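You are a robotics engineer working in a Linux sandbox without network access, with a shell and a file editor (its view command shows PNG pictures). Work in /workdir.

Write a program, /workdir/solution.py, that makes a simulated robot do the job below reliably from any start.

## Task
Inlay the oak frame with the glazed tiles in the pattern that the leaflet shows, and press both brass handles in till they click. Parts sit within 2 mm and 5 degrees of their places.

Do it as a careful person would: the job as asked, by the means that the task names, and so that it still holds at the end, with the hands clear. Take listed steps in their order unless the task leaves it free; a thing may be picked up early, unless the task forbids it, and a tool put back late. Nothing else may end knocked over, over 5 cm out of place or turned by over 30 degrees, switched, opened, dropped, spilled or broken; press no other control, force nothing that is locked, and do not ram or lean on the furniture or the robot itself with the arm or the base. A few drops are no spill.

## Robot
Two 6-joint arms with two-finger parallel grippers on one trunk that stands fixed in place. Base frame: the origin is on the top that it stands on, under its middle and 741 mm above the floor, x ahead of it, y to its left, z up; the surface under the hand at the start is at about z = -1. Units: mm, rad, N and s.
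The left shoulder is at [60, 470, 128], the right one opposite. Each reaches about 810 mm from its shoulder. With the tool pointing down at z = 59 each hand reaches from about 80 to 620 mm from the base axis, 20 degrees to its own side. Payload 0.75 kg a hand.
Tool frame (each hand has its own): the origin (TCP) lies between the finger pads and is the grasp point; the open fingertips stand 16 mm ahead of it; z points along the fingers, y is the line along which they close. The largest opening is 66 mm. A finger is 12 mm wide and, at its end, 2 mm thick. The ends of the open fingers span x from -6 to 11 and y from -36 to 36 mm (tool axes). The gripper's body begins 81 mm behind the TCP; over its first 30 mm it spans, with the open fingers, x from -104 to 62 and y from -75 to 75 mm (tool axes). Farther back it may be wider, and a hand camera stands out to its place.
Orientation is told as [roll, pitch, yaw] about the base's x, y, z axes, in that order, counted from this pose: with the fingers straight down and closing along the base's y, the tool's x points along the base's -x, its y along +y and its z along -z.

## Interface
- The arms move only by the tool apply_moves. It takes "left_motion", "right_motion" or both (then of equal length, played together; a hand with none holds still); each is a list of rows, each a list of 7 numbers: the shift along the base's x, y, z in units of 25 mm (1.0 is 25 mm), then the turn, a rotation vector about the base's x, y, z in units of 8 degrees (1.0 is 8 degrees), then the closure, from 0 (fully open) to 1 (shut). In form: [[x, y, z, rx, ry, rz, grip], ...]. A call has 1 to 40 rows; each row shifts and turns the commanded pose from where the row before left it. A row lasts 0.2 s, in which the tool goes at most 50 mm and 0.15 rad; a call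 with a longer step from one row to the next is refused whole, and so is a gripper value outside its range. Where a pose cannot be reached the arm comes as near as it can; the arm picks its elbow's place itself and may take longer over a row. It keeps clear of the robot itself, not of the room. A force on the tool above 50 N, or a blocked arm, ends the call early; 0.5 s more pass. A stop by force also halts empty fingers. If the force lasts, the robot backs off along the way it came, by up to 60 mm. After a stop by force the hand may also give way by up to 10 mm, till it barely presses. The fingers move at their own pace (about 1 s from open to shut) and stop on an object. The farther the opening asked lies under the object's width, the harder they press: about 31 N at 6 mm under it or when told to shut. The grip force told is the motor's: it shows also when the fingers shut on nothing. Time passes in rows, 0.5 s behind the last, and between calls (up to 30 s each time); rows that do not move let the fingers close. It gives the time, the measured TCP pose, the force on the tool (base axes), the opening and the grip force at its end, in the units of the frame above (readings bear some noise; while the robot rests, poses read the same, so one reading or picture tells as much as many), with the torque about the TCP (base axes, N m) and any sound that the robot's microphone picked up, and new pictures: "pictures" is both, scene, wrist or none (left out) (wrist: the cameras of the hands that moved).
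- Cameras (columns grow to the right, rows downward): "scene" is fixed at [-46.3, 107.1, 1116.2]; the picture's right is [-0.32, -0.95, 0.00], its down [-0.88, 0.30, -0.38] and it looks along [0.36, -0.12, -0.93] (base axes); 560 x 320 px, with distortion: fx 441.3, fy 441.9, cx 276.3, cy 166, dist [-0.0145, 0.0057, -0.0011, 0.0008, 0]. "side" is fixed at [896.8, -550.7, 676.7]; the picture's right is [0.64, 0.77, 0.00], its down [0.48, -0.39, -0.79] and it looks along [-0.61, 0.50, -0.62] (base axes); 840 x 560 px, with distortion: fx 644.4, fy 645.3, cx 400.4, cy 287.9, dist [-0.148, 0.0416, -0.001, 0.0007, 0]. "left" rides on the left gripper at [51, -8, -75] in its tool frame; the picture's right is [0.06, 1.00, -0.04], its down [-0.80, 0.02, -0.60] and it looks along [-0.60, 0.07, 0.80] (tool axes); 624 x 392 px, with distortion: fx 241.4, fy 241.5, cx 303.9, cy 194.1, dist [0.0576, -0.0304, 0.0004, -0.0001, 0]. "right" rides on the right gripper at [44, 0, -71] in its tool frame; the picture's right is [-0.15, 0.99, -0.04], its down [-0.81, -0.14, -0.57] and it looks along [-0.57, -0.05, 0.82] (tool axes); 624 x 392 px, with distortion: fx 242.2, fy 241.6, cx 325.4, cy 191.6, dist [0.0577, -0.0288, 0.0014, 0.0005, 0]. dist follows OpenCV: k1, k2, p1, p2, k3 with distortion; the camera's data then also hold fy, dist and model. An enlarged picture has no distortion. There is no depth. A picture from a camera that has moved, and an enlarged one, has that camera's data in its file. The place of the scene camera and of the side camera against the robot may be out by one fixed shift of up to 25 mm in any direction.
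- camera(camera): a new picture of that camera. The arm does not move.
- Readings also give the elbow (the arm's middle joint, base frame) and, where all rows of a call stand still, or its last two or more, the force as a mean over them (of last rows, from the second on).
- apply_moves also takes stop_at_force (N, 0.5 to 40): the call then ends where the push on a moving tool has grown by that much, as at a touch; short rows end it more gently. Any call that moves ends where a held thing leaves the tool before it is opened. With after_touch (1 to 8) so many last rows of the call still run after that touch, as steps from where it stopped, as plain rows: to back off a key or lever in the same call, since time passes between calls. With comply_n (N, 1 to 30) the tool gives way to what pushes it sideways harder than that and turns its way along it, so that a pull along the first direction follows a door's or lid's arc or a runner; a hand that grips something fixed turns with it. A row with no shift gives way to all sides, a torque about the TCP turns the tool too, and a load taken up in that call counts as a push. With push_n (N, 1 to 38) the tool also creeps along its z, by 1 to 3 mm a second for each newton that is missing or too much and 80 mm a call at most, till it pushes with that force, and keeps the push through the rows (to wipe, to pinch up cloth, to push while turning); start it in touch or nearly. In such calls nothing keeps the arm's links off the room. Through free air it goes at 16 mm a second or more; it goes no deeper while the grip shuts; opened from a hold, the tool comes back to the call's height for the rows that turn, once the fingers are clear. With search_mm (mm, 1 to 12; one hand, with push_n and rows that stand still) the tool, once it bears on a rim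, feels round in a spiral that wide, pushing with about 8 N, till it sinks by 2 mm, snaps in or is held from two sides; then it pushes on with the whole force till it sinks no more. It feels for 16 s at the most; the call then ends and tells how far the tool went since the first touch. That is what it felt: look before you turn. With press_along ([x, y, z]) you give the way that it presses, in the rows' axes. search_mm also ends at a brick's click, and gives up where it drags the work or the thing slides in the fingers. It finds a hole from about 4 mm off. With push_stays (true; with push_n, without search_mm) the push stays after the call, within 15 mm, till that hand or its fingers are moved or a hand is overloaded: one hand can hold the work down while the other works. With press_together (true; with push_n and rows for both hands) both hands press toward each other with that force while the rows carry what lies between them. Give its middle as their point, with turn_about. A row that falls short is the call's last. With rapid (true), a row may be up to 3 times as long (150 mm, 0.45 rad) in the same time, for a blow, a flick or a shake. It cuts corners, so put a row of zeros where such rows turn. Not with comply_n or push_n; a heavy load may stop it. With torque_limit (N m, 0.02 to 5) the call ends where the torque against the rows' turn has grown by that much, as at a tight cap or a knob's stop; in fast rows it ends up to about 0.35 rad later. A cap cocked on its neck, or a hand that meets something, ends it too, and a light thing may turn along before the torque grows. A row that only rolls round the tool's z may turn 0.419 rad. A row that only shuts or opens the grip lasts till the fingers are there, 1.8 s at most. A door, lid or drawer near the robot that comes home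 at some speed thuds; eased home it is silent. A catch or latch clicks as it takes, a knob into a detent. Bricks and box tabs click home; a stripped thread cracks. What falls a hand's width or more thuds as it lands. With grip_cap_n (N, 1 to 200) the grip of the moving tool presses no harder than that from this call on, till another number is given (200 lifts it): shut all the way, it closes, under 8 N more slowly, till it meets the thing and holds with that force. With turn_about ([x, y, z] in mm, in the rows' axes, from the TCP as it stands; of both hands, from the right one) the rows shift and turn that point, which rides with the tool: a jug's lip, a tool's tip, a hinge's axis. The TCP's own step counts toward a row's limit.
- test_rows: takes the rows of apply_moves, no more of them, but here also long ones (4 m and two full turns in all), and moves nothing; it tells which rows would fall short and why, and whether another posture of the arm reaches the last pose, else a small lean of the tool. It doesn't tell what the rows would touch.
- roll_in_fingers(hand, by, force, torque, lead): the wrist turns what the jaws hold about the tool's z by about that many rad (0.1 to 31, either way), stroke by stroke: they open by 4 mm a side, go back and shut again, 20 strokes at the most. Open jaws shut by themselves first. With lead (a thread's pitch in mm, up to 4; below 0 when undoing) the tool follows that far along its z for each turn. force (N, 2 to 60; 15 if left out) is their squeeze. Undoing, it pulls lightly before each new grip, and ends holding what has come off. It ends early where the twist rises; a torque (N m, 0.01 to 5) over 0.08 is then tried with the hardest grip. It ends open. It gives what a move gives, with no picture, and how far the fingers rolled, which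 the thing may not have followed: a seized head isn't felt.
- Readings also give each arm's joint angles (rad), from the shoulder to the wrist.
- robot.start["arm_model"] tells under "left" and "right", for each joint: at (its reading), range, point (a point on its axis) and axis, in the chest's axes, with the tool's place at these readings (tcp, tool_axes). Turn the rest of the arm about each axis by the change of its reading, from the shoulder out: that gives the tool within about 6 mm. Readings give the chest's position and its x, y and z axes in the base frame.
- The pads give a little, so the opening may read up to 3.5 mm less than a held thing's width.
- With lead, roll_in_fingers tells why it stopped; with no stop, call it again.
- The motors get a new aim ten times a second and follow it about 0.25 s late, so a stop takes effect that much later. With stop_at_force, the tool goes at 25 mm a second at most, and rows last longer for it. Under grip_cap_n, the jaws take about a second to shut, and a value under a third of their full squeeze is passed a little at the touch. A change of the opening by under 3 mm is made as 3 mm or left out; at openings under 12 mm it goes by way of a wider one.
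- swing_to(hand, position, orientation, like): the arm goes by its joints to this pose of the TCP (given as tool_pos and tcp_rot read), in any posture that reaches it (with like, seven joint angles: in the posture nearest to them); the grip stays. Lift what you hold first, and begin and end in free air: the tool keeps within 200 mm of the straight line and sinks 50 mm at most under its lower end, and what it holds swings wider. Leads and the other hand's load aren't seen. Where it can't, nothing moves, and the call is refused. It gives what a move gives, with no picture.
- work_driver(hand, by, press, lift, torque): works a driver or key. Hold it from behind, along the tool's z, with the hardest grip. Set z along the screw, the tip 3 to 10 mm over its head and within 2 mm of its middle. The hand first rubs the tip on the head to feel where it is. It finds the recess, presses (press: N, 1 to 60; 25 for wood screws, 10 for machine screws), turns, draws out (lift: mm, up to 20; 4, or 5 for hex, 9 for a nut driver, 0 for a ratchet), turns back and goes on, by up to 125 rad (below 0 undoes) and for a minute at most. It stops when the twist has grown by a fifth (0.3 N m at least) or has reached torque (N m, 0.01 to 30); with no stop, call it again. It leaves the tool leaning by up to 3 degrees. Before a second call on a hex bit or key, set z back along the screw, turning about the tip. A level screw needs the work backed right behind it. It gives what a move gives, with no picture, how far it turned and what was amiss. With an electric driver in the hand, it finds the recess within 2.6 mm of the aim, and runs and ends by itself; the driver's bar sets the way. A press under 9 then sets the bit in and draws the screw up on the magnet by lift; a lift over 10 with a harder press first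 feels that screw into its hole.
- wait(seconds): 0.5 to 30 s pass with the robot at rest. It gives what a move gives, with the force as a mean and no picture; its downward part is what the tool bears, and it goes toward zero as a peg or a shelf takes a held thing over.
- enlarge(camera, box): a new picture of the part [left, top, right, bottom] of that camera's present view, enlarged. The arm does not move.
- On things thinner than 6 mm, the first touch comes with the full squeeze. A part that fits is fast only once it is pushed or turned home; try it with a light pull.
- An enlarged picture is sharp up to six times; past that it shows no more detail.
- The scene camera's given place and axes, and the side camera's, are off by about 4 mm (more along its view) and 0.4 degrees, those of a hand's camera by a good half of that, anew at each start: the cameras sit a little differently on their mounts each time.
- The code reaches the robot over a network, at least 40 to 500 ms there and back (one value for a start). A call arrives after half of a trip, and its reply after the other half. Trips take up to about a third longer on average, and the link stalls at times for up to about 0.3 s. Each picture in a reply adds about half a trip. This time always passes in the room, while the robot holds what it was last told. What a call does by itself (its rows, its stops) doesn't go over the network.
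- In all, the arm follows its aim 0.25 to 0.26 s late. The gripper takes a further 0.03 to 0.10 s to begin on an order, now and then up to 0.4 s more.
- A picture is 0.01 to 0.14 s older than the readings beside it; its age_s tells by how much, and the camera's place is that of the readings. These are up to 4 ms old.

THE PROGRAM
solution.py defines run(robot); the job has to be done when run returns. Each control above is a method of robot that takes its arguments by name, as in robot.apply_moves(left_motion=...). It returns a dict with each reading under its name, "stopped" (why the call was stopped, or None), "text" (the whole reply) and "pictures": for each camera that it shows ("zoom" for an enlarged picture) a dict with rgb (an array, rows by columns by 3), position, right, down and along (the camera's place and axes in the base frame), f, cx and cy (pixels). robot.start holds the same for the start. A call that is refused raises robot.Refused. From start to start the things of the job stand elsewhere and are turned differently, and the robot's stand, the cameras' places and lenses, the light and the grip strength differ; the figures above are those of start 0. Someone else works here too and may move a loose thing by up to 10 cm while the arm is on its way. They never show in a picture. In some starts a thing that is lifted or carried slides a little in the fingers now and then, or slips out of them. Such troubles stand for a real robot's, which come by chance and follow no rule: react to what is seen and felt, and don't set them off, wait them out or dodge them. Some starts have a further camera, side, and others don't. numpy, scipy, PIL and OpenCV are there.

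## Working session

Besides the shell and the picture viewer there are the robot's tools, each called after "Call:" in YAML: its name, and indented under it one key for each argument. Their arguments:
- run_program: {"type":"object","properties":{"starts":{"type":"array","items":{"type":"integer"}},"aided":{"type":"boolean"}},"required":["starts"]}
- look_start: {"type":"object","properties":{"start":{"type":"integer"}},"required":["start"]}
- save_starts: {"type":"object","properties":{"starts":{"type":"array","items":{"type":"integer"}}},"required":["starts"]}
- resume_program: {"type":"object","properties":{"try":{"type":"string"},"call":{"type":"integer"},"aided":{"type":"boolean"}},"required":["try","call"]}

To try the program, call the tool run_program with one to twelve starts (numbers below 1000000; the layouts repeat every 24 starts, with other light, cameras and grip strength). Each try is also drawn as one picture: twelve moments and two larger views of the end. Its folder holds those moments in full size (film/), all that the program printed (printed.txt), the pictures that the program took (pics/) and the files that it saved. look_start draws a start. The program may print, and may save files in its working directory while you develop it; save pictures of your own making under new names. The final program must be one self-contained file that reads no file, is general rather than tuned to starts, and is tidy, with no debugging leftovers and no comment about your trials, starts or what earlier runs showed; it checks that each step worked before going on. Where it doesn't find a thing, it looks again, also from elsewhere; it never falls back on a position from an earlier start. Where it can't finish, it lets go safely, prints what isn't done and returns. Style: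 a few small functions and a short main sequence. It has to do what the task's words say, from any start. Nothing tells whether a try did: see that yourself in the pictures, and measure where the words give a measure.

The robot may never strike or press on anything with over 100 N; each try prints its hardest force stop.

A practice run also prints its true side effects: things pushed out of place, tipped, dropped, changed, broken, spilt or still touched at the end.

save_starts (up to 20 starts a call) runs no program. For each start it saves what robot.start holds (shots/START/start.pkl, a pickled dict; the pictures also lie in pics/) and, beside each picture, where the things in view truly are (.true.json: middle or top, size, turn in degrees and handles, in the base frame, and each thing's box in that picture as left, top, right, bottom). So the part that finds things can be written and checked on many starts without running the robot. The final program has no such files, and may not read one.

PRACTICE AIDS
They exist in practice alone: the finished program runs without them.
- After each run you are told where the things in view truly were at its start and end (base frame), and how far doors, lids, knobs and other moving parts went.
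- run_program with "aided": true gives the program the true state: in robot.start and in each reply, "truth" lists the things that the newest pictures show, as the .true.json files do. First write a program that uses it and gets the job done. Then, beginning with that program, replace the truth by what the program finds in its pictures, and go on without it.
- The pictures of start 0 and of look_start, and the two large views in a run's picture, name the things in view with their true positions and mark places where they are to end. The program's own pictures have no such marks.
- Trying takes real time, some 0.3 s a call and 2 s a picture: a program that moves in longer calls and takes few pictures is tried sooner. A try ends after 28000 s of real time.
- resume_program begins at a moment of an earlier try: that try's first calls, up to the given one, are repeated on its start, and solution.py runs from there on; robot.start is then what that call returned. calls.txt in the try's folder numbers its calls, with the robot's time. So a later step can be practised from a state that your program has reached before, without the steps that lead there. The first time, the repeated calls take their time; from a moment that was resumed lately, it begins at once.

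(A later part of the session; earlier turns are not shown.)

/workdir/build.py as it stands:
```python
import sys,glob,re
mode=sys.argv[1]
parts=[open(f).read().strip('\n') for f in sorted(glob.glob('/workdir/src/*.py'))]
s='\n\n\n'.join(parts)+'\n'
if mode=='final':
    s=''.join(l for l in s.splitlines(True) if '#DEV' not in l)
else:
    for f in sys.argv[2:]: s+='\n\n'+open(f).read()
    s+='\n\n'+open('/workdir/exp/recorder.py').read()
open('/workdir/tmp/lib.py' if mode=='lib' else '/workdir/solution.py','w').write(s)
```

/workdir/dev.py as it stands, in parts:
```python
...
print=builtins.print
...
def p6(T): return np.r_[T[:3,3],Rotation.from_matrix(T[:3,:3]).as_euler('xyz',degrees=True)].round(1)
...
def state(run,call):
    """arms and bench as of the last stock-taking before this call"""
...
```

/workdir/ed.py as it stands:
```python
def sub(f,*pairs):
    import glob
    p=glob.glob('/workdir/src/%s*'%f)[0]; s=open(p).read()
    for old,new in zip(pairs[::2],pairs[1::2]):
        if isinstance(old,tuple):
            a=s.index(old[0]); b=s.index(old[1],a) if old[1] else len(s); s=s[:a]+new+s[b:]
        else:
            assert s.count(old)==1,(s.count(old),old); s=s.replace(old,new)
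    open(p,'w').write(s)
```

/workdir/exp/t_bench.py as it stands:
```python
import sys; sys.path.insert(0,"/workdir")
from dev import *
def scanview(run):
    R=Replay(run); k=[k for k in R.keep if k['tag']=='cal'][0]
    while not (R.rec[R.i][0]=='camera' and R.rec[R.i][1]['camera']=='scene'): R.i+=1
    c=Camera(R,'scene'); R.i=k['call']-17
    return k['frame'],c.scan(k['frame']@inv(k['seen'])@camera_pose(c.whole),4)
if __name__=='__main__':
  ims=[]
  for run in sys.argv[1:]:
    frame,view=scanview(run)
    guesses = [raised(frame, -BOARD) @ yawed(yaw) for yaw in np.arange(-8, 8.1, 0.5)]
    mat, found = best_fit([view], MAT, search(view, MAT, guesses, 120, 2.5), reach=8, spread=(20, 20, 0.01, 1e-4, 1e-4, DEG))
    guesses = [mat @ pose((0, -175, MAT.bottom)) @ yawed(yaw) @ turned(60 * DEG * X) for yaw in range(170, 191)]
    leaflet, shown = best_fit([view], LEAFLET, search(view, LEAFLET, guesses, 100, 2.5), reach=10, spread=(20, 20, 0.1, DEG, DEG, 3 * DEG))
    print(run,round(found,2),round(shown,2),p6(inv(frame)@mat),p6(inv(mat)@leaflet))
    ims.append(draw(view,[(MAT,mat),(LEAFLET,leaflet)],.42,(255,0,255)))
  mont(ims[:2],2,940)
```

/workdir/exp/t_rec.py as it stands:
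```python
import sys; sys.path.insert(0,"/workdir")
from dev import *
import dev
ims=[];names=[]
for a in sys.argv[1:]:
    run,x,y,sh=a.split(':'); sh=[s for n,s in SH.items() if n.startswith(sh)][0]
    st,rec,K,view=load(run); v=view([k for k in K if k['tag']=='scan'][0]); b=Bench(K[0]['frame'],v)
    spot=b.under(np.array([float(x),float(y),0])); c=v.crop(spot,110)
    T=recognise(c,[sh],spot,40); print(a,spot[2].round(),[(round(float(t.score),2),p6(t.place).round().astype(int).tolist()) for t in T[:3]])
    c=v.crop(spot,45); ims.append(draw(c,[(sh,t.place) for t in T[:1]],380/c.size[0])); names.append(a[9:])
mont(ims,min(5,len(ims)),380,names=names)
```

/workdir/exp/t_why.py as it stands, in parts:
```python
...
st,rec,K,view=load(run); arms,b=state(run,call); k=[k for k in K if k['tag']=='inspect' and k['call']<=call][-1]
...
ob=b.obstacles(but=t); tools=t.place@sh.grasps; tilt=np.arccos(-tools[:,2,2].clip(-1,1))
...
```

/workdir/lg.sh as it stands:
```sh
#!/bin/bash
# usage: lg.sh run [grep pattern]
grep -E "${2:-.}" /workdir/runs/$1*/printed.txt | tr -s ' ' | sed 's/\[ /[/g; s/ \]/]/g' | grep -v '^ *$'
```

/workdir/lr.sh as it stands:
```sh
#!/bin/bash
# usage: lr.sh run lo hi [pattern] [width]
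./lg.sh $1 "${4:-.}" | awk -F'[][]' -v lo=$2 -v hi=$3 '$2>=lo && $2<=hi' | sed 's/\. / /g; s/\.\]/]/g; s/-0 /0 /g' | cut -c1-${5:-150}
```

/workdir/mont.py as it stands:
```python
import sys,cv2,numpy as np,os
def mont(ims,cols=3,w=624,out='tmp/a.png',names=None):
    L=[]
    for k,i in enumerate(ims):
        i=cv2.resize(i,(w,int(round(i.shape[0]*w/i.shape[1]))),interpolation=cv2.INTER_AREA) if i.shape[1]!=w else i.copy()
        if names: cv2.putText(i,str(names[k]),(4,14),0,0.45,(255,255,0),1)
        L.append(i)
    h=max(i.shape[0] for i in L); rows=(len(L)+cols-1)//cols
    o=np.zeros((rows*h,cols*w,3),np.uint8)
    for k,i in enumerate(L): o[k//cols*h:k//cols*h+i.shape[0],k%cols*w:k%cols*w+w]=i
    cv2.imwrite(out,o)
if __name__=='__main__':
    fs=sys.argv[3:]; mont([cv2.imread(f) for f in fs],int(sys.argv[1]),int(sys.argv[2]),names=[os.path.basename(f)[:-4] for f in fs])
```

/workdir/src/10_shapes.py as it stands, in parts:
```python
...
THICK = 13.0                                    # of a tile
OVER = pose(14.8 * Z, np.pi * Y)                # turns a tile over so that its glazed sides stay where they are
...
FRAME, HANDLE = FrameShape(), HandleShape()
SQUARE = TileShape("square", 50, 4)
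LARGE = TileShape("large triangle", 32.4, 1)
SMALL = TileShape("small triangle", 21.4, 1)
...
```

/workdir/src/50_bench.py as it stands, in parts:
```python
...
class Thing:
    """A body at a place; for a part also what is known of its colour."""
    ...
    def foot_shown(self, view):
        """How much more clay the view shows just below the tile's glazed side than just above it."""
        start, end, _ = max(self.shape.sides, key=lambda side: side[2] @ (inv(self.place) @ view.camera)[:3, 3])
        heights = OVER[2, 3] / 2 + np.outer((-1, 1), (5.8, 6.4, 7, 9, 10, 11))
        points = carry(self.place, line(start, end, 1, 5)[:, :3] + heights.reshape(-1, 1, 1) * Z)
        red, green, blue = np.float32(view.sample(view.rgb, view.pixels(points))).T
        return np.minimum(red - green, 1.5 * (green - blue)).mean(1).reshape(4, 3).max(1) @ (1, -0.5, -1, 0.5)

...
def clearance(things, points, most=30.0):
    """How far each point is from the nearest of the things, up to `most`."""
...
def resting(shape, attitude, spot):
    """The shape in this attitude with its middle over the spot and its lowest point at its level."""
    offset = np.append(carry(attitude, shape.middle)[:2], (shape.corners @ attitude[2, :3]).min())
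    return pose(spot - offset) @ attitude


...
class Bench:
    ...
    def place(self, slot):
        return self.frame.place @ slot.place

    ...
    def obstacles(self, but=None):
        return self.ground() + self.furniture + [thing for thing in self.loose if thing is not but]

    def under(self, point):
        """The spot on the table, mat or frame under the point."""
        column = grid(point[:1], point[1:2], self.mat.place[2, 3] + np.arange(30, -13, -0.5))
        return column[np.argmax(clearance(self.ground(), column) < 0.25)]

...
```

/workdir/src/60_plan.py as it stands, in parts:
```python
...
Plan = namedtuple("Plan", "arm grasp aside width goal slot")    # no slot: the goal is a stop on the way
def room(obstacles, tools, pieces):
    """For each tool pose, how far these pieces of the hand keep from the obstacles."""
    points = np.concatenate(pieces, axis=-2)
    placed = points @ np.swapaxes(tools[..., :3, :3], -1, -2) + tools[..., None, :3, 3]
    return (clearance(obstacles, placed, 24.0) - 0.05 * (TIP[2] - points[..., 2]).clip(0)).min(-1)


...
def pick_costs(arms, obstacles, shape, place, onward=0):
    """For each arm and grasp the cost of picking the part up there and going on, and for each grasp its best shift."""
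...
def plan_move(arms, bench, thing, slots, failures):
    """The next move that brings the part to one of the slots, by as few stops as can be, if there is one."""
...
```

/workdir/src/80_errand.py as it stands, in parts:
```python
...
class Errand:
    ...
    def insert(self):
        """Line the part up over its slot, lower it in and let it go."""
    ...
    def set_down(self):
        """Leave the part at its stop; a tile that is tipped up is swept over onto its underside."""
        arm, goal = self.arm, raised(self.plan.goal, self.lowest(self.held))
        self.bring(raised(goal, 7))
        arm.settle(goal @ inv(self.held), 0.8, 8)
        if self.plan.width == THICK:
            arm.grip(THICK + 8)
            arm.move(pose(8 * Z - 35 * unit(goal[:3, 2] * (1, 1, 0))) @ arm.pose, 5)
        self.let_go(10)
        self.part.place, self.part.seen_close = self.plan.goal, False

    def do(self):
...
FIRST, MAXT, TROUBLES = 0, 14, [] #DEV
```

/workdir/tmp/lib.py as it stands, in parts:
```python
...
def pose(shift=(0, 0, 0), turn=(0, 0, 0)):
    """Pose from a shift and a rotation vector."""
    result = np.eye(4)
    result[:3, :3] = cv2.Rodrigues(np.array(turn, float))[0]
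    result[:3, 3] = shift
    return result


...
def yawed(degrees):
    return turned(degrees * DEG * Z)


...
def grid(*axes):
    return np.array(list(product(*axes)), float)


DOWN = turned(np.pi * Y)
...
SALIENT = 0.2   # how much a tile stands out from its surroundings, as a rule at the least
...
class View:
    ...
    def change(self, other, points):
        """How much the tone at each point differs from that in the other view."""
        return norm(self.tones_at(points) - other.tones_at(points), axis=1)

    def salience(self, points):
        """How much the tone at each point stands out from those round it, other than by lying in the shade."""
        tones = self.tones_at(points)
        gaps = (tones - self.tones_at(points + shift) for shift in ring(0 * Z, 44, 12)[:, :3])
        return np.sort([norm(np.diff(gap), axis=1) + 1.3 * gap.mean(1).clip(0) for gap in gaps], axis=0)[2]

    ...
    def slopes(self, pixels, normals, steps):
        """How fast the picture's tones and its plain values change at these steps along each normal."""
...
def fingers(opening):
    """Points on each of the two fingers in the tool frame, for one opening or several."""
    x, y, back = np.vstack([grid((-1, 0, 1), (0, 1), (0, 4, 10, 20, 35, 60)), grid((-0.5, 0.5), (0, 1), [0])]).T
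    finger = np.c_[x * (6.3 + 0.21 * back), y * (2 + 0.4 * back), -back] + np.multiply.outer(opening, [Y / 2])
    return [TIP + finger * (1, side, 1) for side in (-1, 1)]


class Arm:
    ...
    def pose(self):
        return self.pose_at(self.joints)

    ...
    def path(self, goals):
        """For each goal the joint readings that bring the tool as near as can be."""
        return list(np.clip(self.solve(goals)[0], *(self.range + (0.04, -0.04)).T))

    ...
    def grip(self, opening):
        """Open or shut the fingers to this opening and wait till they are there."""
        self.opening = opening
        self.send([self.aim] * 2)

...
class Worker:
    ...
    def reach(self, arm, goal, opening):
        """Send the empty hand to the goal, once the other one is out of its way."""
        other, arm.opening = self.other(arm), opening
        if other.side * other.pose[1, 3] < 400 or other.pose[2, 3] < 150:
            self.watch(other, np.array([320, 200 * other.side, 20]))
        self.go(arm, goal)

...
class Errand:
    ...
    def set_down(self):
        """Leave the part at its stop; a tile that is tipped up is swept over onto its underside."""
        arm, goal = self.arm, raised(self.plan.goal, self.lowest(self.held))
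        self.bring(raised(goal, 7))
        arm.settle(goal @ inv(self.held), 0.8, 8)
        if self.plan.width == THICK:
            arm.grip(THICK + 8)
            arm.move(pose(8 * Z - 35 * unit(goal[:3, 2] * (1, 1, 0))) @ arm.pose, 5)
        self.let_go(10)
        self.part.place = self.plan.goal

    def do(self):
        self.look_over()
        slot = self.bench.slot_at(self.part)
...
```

```bash
cd /workdir && python3 - <<'EOF'
from ed import sub
sub('80','''        self.part.place, self.part.seen_close = self.plan.goal, False
''','''        self.part.place = self.plan.goal
        if self.part.colour == "clay":
            self.part = Thing(self.shape, self.plan.goal)
''')
EOF
python3 exp/t_why.py 021_start101 1046; cat sh.py; ./lr.sh 021_start101 1030 1060 . 170;  python3 sh.py 021_start101 75 1030-1050
```

```text
[506.4 -27.2  20.7 124.3  -0.1  93.6] mat [359.2  12.6  12.4   0.   -0.   93.3] easel [533.1  25.1   0.5  60.7  -0.4 -86.6] gap easel 7.4 mat 3.0
left [420  16  16   8   8] [-2.3 -2.3 -3.1 -3.1 -3.1 -3.1 -3.2 -3.2]
right [420  39  37  20  20] [-1.1 -1.1 -1.5 -1.5 -1.6 -1.6 -1.7 -1.7]
[0 0]
[-59.77   5.23   0.  ]
import sys; sys.path.insert(0,"/workdir")
from dev import *
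a=sys.argv; r=float(a[2]); ims=[];names=[]
for q in a[3:]:
    lo,hi=(q.split('-')*2)[:2]; i,n=shots(a[1],int(lo),int(hi),r,380); ims+=i; names+=n
mont(ims,min(4,len(ims)),380,names=names)
[1033] press 6 [-1.3 0.6 9.6] [0.2 0.1 -1.3 -0.1 0.1 -0] 35.7 True
[1041] track 0.98 0.74 [-0.3 0 0.5 2.2 1 1.5]
[1041] SEAT brass handle at [133 0] 0.68 0.13 [-0.3 0.4 0.1 0.1 -0.1 0.3] F0.98 [-0.4 0.2 -0.2]|F0.99 [-1.4 -0.3 -0.4]
[1041] NEXT brass handle [507.8 -30.9 21 124 0.8 93.3] [0.4 0.87]
[1046] inspect r 0.85 [506.4 -27.2 20.7 124.3 -0.1 93.6] [-0.4 -0.8 1.4 0 0 0] [0.46 0.87]
[1053] slide [-59.77 5.23 0] [527.4 -25.1 26.9 0 -24.5 60.2] [0.7 1 3.5]
[1054] slid [-35.4 -15.8 -0.2 -0.4 -1.1 -2.5] [17 7.8 -1.6]
[1058] Trying again: a handle is not where it was seen
[1058] TROUBLE a handle is not where it was seen ['approach', 'draw_out', 'look_over', 'inspect']
```

View /workdir/tmp/a.png

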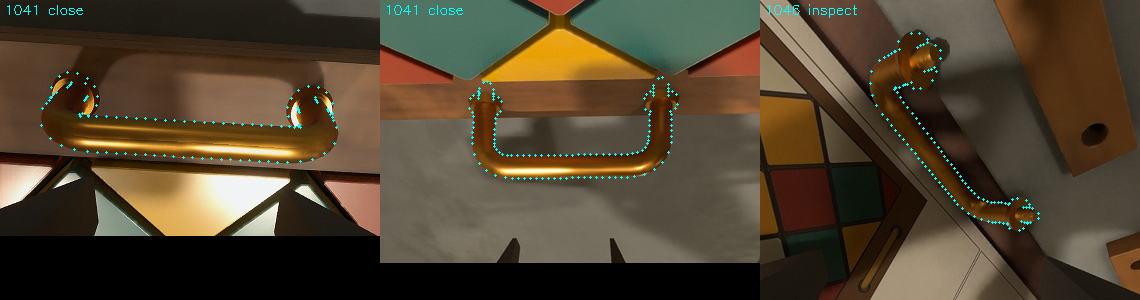

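```bash
cd /workdir && python3 - <<'EOF'
from ed import sub
sub('60','''def pick_costs(arms, obstacles, shape, place, onward=0):''','''def pick_costs(arms, obstacles, shape, place, onward=0, gap=0.3):''',
'np.where(gaps > 0.3, 0.7','np.where(gaps > gap, 0.7',
'''    if picks.min() == np.inf:
        return None
''','''    if picks.min() == np.inf and shape is HANDLE and failures % 3 < 2:      # fingers can squeeze past a round bar
        picks, shifts = pick_costs(arms, obstacles, shape, thing.place, gap=-3)
    if picks.min() == np.inf:
        return None
''','''    gaps = clearance(bench.obstacles(but=thing), thing.rim * (1, 1, 0) + thing.middle * Z + shifts[:, :, None]).min(2)
''','''    points = np.vstack([thing.rim * (1, 1, 0) + thing.middle * Z, thing.corners + 3 * Z])
    gaps = clearance(bench.obstacles(but=thing), points + shifts[:, :, None]).min(2)
''')
EOF
python3 exp/t_why.py 021_start101 1046; cat exp/mock.py; cat mk.sh
```

```text
[506.4 -27.2  20.7 124.3  -0.1  93.6] mat [359.2  12.6  12.4   0.   -0.   93.3] easel [533.1  25.1   0.5  60.7  -0.4 -86.6] gap easel 7.4 mat 3.0
left [420  16  16   8   8] [-2.3 -2.3 -3.1 -3.1 -3.1 -3.1 -3.2 -3.2]
right [420  39  37  20  20] [-1.1 -1.1 -1.5 -1.5 -1.6 -1.6 -1.7 -1.7]
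[0 0]
  plan 1 right cost 47.7 pick [526.4 -24.   13.7 -19.9  -7.6  96.3] [ 0.   0.  -5.6] put [ 297.2 -207.2   22.9  -49.3   -5.2   96.1]
[-10.14  21.75   0.  ]
"""Kinematic mock robot with a flat-shaded renderer: catches crashes and logic slips offline. usage: mock.py FIRST [scenario]"""
import sys; sys.path.insert(0,"/workdir")
from dev import *
import dev
rng=np.random.default_rng(1)
COL=dict(red=(190,40,30),yellow=(240,170,40),teal=(40,120,100),white=(240,230,215),brass=(200,150,40))
class Mock:
    class Refused(Exception): pass
    def __init__(s,run='012_start24',first=0,scen=''):
        R=Replay('015_start24'); s.start=R.start; s.arms={n:Arm(R,n) for n in('left','right')}; s.scen=scen
        s.pics={n:a.camera.whole for n,a in s.arms.items()}; s.pics['scene']=R.camera()['pictures']['scene']
        s.cmd={n:a.pose for n,a in s.arms.items()}; s.w={n:66. for n in s.arms}; s.held={}; s.t=0; s.n=0
        st,rec,K,view=load(run); s.b=b=Bench(K[0]['frame'],view([k for k in K if k['tag']=='scan'][0]))
        spots=[p for p in grid((220,310,400),(-390,-300,-210,260,345,430))]; s.parts=[]
        for i,sl in enumerate(b.slots):
            xy=spots[(i*7)%18] if i<18 else ((470,-160),(450,225))[i-18]
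            at=sl.shape.attitudes[0][0] if not('stand' in scen and i in(14,12)) else sl.shape.tipped(90)[2]
            t=Thing(sl.shape,resting(sl.shape,yawed(rng.uniform(0,360))@at,b.under(np.r_[xy,0]))); t.rgb=COL[sl.colour]; s.parts.append(t)
        for t in b.strips: t.rgb=(170,110,50); s.parts.append(t)
    def reply(s,**k):
        r=dict(stopped=None,t=s.t,text='',pictures={},**k)
        for n,a in s.arms.items():
            r.update({n+'_tool_pos':a.pose[:3,3].round(1).tolist(),n+'_tcp_rot':Rotation.from_matrix((a.pose@DOWN)[:3,:3]).as_euler('xyz').round(3).tolist(),n+'_width':s.w[n],n+'_wrist_force':[0,0,0]})
        return r
    def wait(s,seconds): return s.reply()
    def camera(s,camera): r=s.reply(); r['pictures']={camera:s.pics[camera]}; return r
    def put(s,n,noise=1):
        a=s.arms[n]; aim=a.solve(s.cmd[n])[0][0]+noise*rng.normal(0,.0008,6); a.joints=np.clip(a.joints,aim+a.sag(aim,1),aim+a.sag(aim,-1))
        if n in s.held: s.held[n][0].place=a.pose@s.held[n][1]
    def swing_to(s,hand,position,orientation,like):
        s.cmd[hand]=pose(position,Rotation.from_euler('xyz',orientation).as_rotvec())@DOWN; s.put(hand); return s.reply()
    def drop(s,n):
        t=s.held.pop(n)[0]; sl=s.b.slot_at(t)
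        if sl and t.misfit(s.b.place(sl))[0]<2.5: t.place=raised(t.nearest(s.b.place(sl)),2*(t.shape is HANDLE))
        else:
            at=max((yawed(y)@t.shape.attitudes[0][0]@w for y in range(360) for w in t.shape.twins),key=lambda A:np.trace(A[:3,:3].T@t.place[:3,:3]))
            t.place=resting(t.shape,at,s.b.under(t.middle))
    def apply_moves(s,**kw):
        (key,rows),=kw.items(); n=key[:-7]; a=s.arms[n]; assert 1<=len(rows)<=40; extra={}; s.n+=1
        if 'refuse' in s.scen and s.n%61==0: raise s.Refused('mock')
        for row in rows:
            assert norm(row[:3])*25<=50 and norm(row[3:6])*8*DEG<=.15 and 0<=row[6]<=1,row
            s.cmd[n]=moved(s.cmd[n],np.array(row[:6])*np.repeat([25,8*DEG],3)); s.put(n,row is rows[-1]); s.t+=.2
        want=66*(1-row[6]); tip=carry(a.pose,TIP+grid((-3,0,3),np.arange(-s.w[n]/2,s.w[n]/2,.1),[-1]).reshape(-1,3))
        if n in s.held and (want>s.w[n] or 'slip' in s.scen and s.n%47==0): s.drop(n); tip=tip[:0]
        if n not in s.held:
            hit=[t for t in s.parts if want<s.w[n] and len(tip) and t.distance(tip).min()<0]; s.w[n]=want
            for t in hit[:1]:
                y=carry(inv(a.pose),tip[t.distance(tip)<0])[:,1]
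                if np.ptp(y)>want: s.w[n]=np.ptp(y)-1.2; s.held[n]=t,pose((0,TIP[1]-(y.min()+y.max())/2,0))@inv(a.pose)@t.place
        for t in s.parts:
            if t.shape is HANDLE and s.b.slot_at(t) and want==36 and carry(inv(t.place)@a.pose,TIP)[2]<29 and t.distance(a.pose[:3,3])<20: extra=dict(heard='snap')
        r=s.reply(**extra)
        if 'stop' in s.scen and s.n%53==0: r['stopped']='mock stop'
        return r
    def enlarge(s,camera,box):
        w=s.pics[camera]; H,W=w['rgb'].shape[:2]; assert 0<=box[0]<box[2]<=W and 0<=box[1]<box[3]<=H,box; k=W/(box[2]-box[0])
        cam=camera_pose(w) if camera=='scene' else s.arms[camera].pose@s.arms[camera].mount; eye=cam[:3,3]
        p=dict(f=w['f']*k,cx=(w['cx']-box[0])*k,cy=(w['cy']-box[1])*k); im=np.full((3*H,3*W,3),(130,85,35),np.uint8)
        def poly(P,c):
            L=carry(inv(cam),P)
            if L[:,2].min()<5:
                A,B=L[L[:,2]>=5],L[L[:,2]<5]; L=np.array([*A]+[u+(v-u)*(u[2]-5)/(u[2]-v[2]) for u in A for v in B])
            if len(L)>2: cv2.fillConvexPoly(im,cv2.convexHull((((L[:,:2]/L[:,2:]*p['f']+(p['cx'],p['cy']))*3-.5)*16).clip(-1e7,1e7).round().astype(np.int32)),tuple(map(float,c)),8,4)
        def prism(t,c):
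            poly(t.corners[1::2],c)
            for a_,b_,o in t.shape.sides:
                if (carry(inv(t.place),eye)-a_)@o>0: poly(carry(t.place,[q+z*Z for q in(a_,b_) for z in(t.shape.bottom+2.2*(t.shape.top==13),t.shape.top)]),np.array(c)*(.55+.1*o[0]))
            if carry(inv(t.place),eye)[2]<0: poly(t.corners[::2],(170,90,60))
        b=s.b; prism(b.mat,(140,140,135)); poly(carry(b.furniture[0].place,LEAFLET.corners),(235,225,200)); F=lambda P:carry(b.frame.place,P)
        poly(b.frame.corners,(90,50,25)); poly(F(FRAME.pieces[0][1::2]),(150,90,50))
        for rib,out in FRAME.ribs: poly(F([e[:3]+6*g*e[3:]+u*out+h*Z for e,g in((rib[0],-1),(rib[-1],1)) for u,h in RIB]),(95,50,20))
        for piece in FRAME.pieces[1:]: poly(F(piece[1::2]),(170,105,60))
        for x,y in rectangle(HOLE): poly(F(ring((x,y,RIM),3.35)[:,:3]),(40,20,10))
        for t in sorted(s.parts,key=lambda t:-norm(t.middle-eye)+20*t.middle[2]):
            if t.shape is not HANDLE: prism(t,t.rgb); continue
            ball=unit(grid(*[(-1,-.4,0,.4,1)]*3))
            for q,r_ in zip(HANDLE.spine,HANDLE.radii): poly(carry(t.place,np.vstack([q[:3]+g*q[3:]+r_*ball for g in(-1,1)])),t.rgb)
            for x in(-35,35): poly(carry(t.place,np.vstack([ring((x,0,z),6.9)[:,:3] for z in(0,2.5)])),np.array(t.rgb)*.7)
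        p['rgb']=cv2.resize(im,(W,H),interpolation=cv2.INTER_AREA); cv2.imwrite('/workdir/tmp/mock.jpg',p['rgb'][...,::-1])
        r=s.reply(); r['pictures']={'zoom':p}; return r
if __name__=='__main__':
    dev.FIRST=int(sys.argv[1]); dev.keep=lambda *a,**k: KEEP.__setitem__(slice(None),[{}]); REC.append((0,0,{})); dev.MAXT=12
    m=Mock(scen=' '.join(sys.argv[2:])); t=time.time(); dev._run(m); print('cpu',time.time()-t,'calls',m.n)
#!/bin/bash
cd /workdir
(OMP_NUM_THREADS=1 timeout 550 python3 exp/mock.py ${1:-5} > tmp/m1.txt 2>&1 & OMP_NUM_THREADS=1 timeout 550 python3 exp/mock.py ${2:-5 stand slip} > tmp/m2.txt 2>&1; wait); for f in tmp/m1.txt tmp/m2.txt; do grep -E 'TROUBLE|slid' $f | cut -c1-110 | head -8; echo seated $(grep -c SEAT $f) undone $(grep 'Not done' $f | tr ',' '\n' | grep -cE 'small|handle'); tail -4 $f | grep -vE 'CHECK|Not done' | cut -c1-200; done
```

```bash
cd /workdir && python3 - <<'EOF'
from ed import sub
sub('60','"arm grasp aside width goal slot")    #','"arm grasp aside width leeway goal slot")    #',
'''def pick_costs(arms, obstacles, shape, place, onward=0, gap=0.3):
    """For each arm and grasp the cost of picking the part up there and going on, and for each grasp its best shift."""
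''','''def pick_costs(arms, obstacles, shape, place, onward=0, leeway=10, gap=0.3):
    """For each arm and grasp the cost of picking the part up there and going on, and for each grasp its best shift.

    The fingers come `leeway` wider than the part and keep `gap` from all else.
    """
''','''grid([0], (0, -3, 3), shape.depth''','''grid([0], leeway * np.array([0, -0.3, 0.3]), shape.depth''',
'fingers(shape.widths[some] + 10)) for shift in shifts','fingers(shape.widths[some] + leeway)) for shift in shifts',
('''    picks, shifts = pick_costs(arms, obstacles, shape, thing.place)
''','''    picks += 2 * max'''),'''    squeeze = shape is HANDLE and failures % 3 < 2          # the fingers can find their own way past a round bar
    for leeway, gap in [(10, 0.3)] + [(5, -2)] * squeeze:
        picks, shifts = pick_costs(arms, obstacles, shape, thing.place, 0, leeway, gap)
        if picks.min() < np.inf:
            break
    else:
        return None
''','''            return Plan(arms[arm], shape.grasps[grasp] @ pose(shifts[grasp]), shifts[grasp, 1], shape.widths[grasp], *goals[goal - 1])
''','''            return Plan(arms[arm], shape.grasps[grasp] @ pose(shifts[grasp]), shifts[grasp, 1],
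                        shape.widths[grasp], leeway, *goals[goal - 1])
''')
sub('80','self.worker.reach(self.arm, over, plan.width + 10)','self.worker.reach(self.arm, over, plan.width + plan.leeway)','arm.opening = plan.width + 10','arm.opening = plan.width + plan.leeway')
EOF
python3 exp/t_why.py 021_start101 1046 | tail -2
cat > exp/t_flip.py <<'EOF'
import sys; sys.path.insert(0,"/workdir")
from dev import *
arms,b=state('021_start108',1085); b.loose=[]
for sh in (SMALL,LARGE,SQUARE):
    t=Thing(sh,resting(sh,yawed(30)@OVER,b.under(np.array([300.,300,0])))); b.loose=[t]
    for i in range(5):
        t0=time.time(); p=plan_move(arms,b,t,[s for s in b.slots if s.shape is sh][-1:],0); print(sh.name,p and p6(p.goal),round(time.time()-t0,1))
        if not p or p.slot: break
        t.place=p.goal
EOF
python3 exp/t_flip.py
```

```text
  plan 1 right cost 47.1 pick [526.4 -24.   13.7 -19.9  -7.6  96.3] [ 0.   0.  -5.6] put [ 297.2 -207.2   22.9  -49.3   -5.2   96.1]
[-10.14  21.75   0.  ]
  plan 3 left cost 30.0 pick [308.2 308.4  36.8   0.   32.   30. ] [0. 0. 0.] put [245.8 258.4  39.    0.  -58.   45. ]
small triangle [248.5 261.1  27.7 -45.   90.    0. ] 5.9
  plan 0 left cost 14.7 pick [ 261.6  274.3   39.     0.   -58.  -135. ] [0. 0. 0.] put [ 221.9  139.2   32.9   -0.    32.  -134.8]
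small triangle [229.9 147.2  14.3   0.    0.   45.2] 0.0
  plan 3 left cost 29.6 pick [307.3 310.   36.8   0.   32.   30. ] [0. 0. 0.] put [ 346.1  267.5   50.    -0.   -58.  -135. ]
large triangle [343.4 264.8  38.7 135.   90.    0. ] 6.0
  plan 0 left cost 15.1 pick [330.3 251.7  50.    0.  -58.   45. ] [0. 0. 0.] put [307.  139.7  32.9  -0.   32.    0.2]
large triangle [ 295.7  139.6   14.3    0.     0.  -179.8] 0.0
  plan 3 left cost 25.9 pick [309.8 305.6  36.8   0.   32.   30. ] [0. 0. 0.] put [ 342.6  271.1   41.4   -0.   -58.  -135. ]
square [339.9 268.4  30.1 135.   90.    0. ] 22.0
  plan 2 left cost 11.4 pick [337.6 261.4  32.1  -0.    0.  -45. ] [0. 0. 0.] put [258.6 262.1  29.6 -42.   -0.  -45. ]
square [ 258.7  266.9   23.7    0.    48.  -135. ] 17.4
  plan 0 left cost 5.8 pick [ 246.1  254.3   38.4    0.    40.  -135. ] [0. 0. 0.] put [ 257.   118.8   37.4    0.    -8.  -134.8]
square [ 257.8  119.5   14.3    0.     0.  -134.8] 0.1<sys>:0: UserWarning: Gimbal lock detected. Setting third angle to zero since it is not possible to uniquely determine all angles.
```

```bash
cd /workdir && python3 - <<'EOF'
from ed import sub
sub('60','[(5, -2)]','[(5, -2.5)]')
sub('50','''        changed = np.minimum(self.latest.change(self.first, points), self.latest.change(self.bare, points)) > 0.25
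        reach, changed = (cv2.resize(np.uint8(mask).reshape(view.size[::-1] // 2), view.size) for mask in (reach, changed))
        changed = cv2.dilate(cv2.erode(changed, np.ones((5, 5))), np.ones((9, 9)))
''','''        changed = np.minimum(self.latest.change(self.first, points), self.latest.change(self.bare, points)) > 0.25
        reach, *blobs = (cv2.resize(np.uint8(mask).reshape(view.size[::-1] // 2), view.size)
                         for mask in (reach, changed, view.salience(points) > SALIENT))
        changed, salient = (cv2.dilate(cv2.erode(mask, np.ones((5, 5))), np.ones((9, 9))) for mask in blobs)
''','''        slopes *= reach / (slopes[0]''','''        slopes *= reach * (0.3 + salient) / (slopes[0]''')
EOF
python3 exp/t_why.py 021_start101 1046 | tail -2; time OMP_NUM_THREADS=1 python3 -u exp/t_survey.py 021_start{116,108,119,102,103,107,110,115} 020_start73 012_start29
```

```text
  plan 1 right cost 47.1 pick [526.4 -24.   13.7 -19.9  -7.6  96.3] [ 0.   0.  -5.6] put [ 297.2 -207.2   22.9  -49.3   -5.2   96.1]
[-10.14  21.75   0.  ]
  renew 0.97 [-0.1 -0.   0.  -0.  -0.  -0. ]
  renew 0.97 [ 0.  0.  0. -0.  0. -0.]
119 24 21s 20 [] bha102/95 bha101/95 rsq86/13 | DOUBT 
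116 25 22s 20 [] bha100/64 bha84 rsm84/88 tsq89/15 tsq90/21 | DOUBT 
  renew 0.99 [-0.  0.  0.  0. -0.  0.]
  renew 0.98 [0.1 0.  0.  0.  0.  0. ]
t73 26 21s 20 [] bha107/94 bha119/95 tsq90/20 | DOUBT rsm66/98
  renew 1.0 [-0.1 -0.  -0.  -0.   0.  -0. ]
t29 24 18s 20 [] bha108/94 bha83 | DOUBT bha74 csm65/23
108 42 48s 20 ['square'] bha105/55 bha123/86 rsm80/91 rsm79/85 | DOUBT tsq66multiprocessing.pool.RemoteTraceback: 
"""
Traceback (most recent call last):
  File "/workdir/exp/t_survey.py", line 7, in go
    st,rec,K,view=load(run); fr=K[0]['frame']; S=[k for k in K if k['tag']=='scan']; k=[k for k in S if k['call']>=int(call or 0)][0]; v=view(k); t=time.time()
                  ~~~~^^^^^
  File "/workdir/dev.py", line 8, in load
    start,rec,keep=pickle.load(open(d+'/rec.pkl','rb'))
                               ~~~~^^^^^^^^^^^^^^^^^^^
FileNotFoundError: [Errno 2] No such file or directory: '/workdir/runs/021_start102/rec.pkl'
"""

The above exception was the direct cause of the following exception:

Traceback (most recent call last):
  File "/workdir/exp/t_survey.py", line 21, in <module>
    with Pool(2) as p: ims=p.map(go,runs)
                           ~~~~~^^^^^^^^^
FileNotFoundError: [Errno 2] No such file or directory: '/workdir/runs/021_start102/rec.pkl'

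real	1m10.351s
user	2m10.300s
sys	0m0.450s
```

```bash
cd /workdir && cat >> exp/t_why.py <<'EOF'
p=plan_move(arms,b,t,[s for s in b.slots if s.shape is sh and not s.filled],0); T=t.place@p.grasp
for dy in(-1.5,0,1.5):
  for dz in (0,1,2.1): print(dy,dz,[room([o],T@pose((0,dy,dz)),fingers(13.7)).round(1).item() for o in (ob[0],b.mat,b.easel)])
c,s=pick_costs(arms,ob,sh,t.place,0,5,-2.5)
for i in np.argsort(c.min(0))[:12]: print(c.min(0)[i].round(1),p6(t.place@sh.grasps[i]@DOWN),s[i])
EOF
python3 exp/t_why.py 021_start101 1046 | tail -21;  python3 exp/t_rec.py 021_start108:477:505:sq
```

```text
-1.5 0 [-0.2, 2.2, -1.0]
-1.5 1 [-1.1, 1.2, -1.7]
-1.5 2.1 [-2.2, 0.2, -2.5]
0 0 [-0.7, 1.7, 0.0]
0 1 [-1.7, 0.7, -0.7]
0 2.1 [-2.7, -0.3, -1.6]
1.5 0 [-1.2, 0.6, 1.0]
1.5 1 [-2.2, 0.2, 0.2]
1.5 2.1 [-3.2, -0.8, -0.6]
12.4 [526.4 -24.   13.7 -19.9  -7.6  96.3] [ 0.   0.  -5.6]
12.8 [527.3 -36.6  13.3 -19.7  -0.1  93.6] [ 0.   0.  -3.5]
13.3 [527.1 -30.5  12.8  19.9   7.6 -83.7] [ 0.   0.  -5.6]
13.6 [527.7 -43.2  13.3  19.7   0.1 -86.4] [ 0.   0.  -3.5]
13.8 [526.4 -25.3  13.9 -20.5 -15.1  99.1] [ 0.   0.  -5.6]
14.1 [527.2 -37.9  13.7 -19.9  -7.6  96.3] [ 0.   0.  -5.6]
14.2 [525.5 -10.   13.7 -19.9  -7.6  96.3] [ 0.  -1.5 -3.5]
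14.6 [527.4 -31.6  12.1  20.5  15.1 -80.9] [ 0.   0.  -5.6]
15.0 [526.2 -16.5  12.8  19.9   7.6 -83.7] [ 0.   1.5 -3.5]
15.1 [528.  -44.4  12.8  19.9   7.6 -83.7] [ 0.   0.  -5.6]
15.7 [527.3 -39.3  13.8 -20.5 -15.1  99.1] [ 0.   0.  -5.6]
15.9 [525.5 -11.3  13.9 -20.5 -15.1  99.1] [ 0.   0.  -5.6]
021_start108:477:505:sq -7.0 [(0.66, [477, 505, -5, 0, 0, 48]), (0.64, [477, 505, -5, 0, 0, 48]), (0.6, [476, 505, -5, 3, 3, 48])]
```

View /workdir/tmp/a.png

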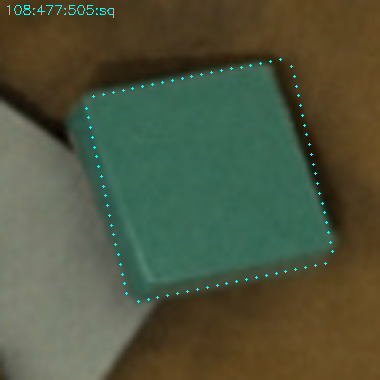

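```bash
cd /workdir && python3 - <<'EOF'
from ed import sub
sub('50','''        self.place = self.place @ OVER if wrong else self.place
''','''            print('  foot', self.foot_shown(view)); wrong = self.foot_shown(view) > 0 if SABOTAGE else wrong #DEV
        self.place = self.place @ OVER if wrong else self.place
''')
sub('80','''            arm.grip(THICK + 8)
''','''            SABOTAGE[:] = [] #DEV
            arm.grip(THICK + 8)
''','FIRST, MAXT, TROUBLES = 0, 14, [] #DEV','FIRST, MAXT, TROUBLES, SABOTAGE = 0, 14, [], [1] #DEV')
EOF
./mk.sh 5 '5 slip'; python3 build.py dev; cat exp/t_mem.py | head -20; OMP_NUM_THREADS=1 python3 exp/t_mem.py 2>&1 | tail -8
```

```text
seated 8 undone 0
cpu 78.3685736656189 calls 177
TROUBLE the small triangle was lost from sight ['insert', 'align', 'measure', 'track']
seated 8 undone 0
cpu 89.45946431159973 calls 175
import sys,resource; sys.path.insert(0,"/workdir"); sys.path.insert(0,"/workdir/exp")
from dev import *
from t_bench import scanview
m('import'); frame,view=scanview('020_start91'); m('scan'); b=Bench(frame,view); m('bench'); frame,view=scanview('020_start91'); b.renew(view); m('renew'); g=b.leads(view); next(g); m('lead');next(g); m('lead'); del g; b.survey(view); m('survey')
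print(len(b.loose))
R=Replay('020_start91'); arms=[Arm(R,'left'),Arm(R,'right')]
h=[t for t in b.loose if t.shape is HANDLE][0]; plan_move(arms,b,h,b.slots[-2:],0); m('plan'); way_out(b,h); m('way')
renew 244 212 3.0
lead 356 256 4.6
lead 356 300 4.7
survey 356 213 51.9
19
  plan 0 right cost 26.5 pick [ 467.7    8.2   20.   -40.6   -7.8 -163.3] [ 0.  -3.  -5.6] put [339.1 140.   53.9  64.    0.   -3.3]
plan 356 213 52.1
way 356 261 52.9
```

```bash
cd /workdir && sed -i 's/g=b.leads(view)/g=b.leads(view.halved())/' exp/t_mem.py && OMP_NUM_THREADS=1 python3 exp/t_mem.py 2>&1 | tr '\n' ';'; free -m | head -2; python3 build.py dev
```

```text
import 100 99 0.4;scan 189 174 1.1;bench 197 191 1.6;  renew 0.96 [-0.   0.1  0.   0.   0.   0. ];renew 244 212 2.9;lead 244 213 3.2;lead 244 213 3.3;survey 244 213 50.8;19;  plan 0 right cost 26.5 pick [ 467.7    8.2   20.   -40.6   -7.8 -163.3] [ 0.  -3.  -5.6] put [339.1 140.   53.9  64.    0.   -3.3];plan 244 213 51.0;way 308 261 51.7;               total        used        free      shared  buff/cache   available
Mem:            3984         338        3269          13         617        3645
```

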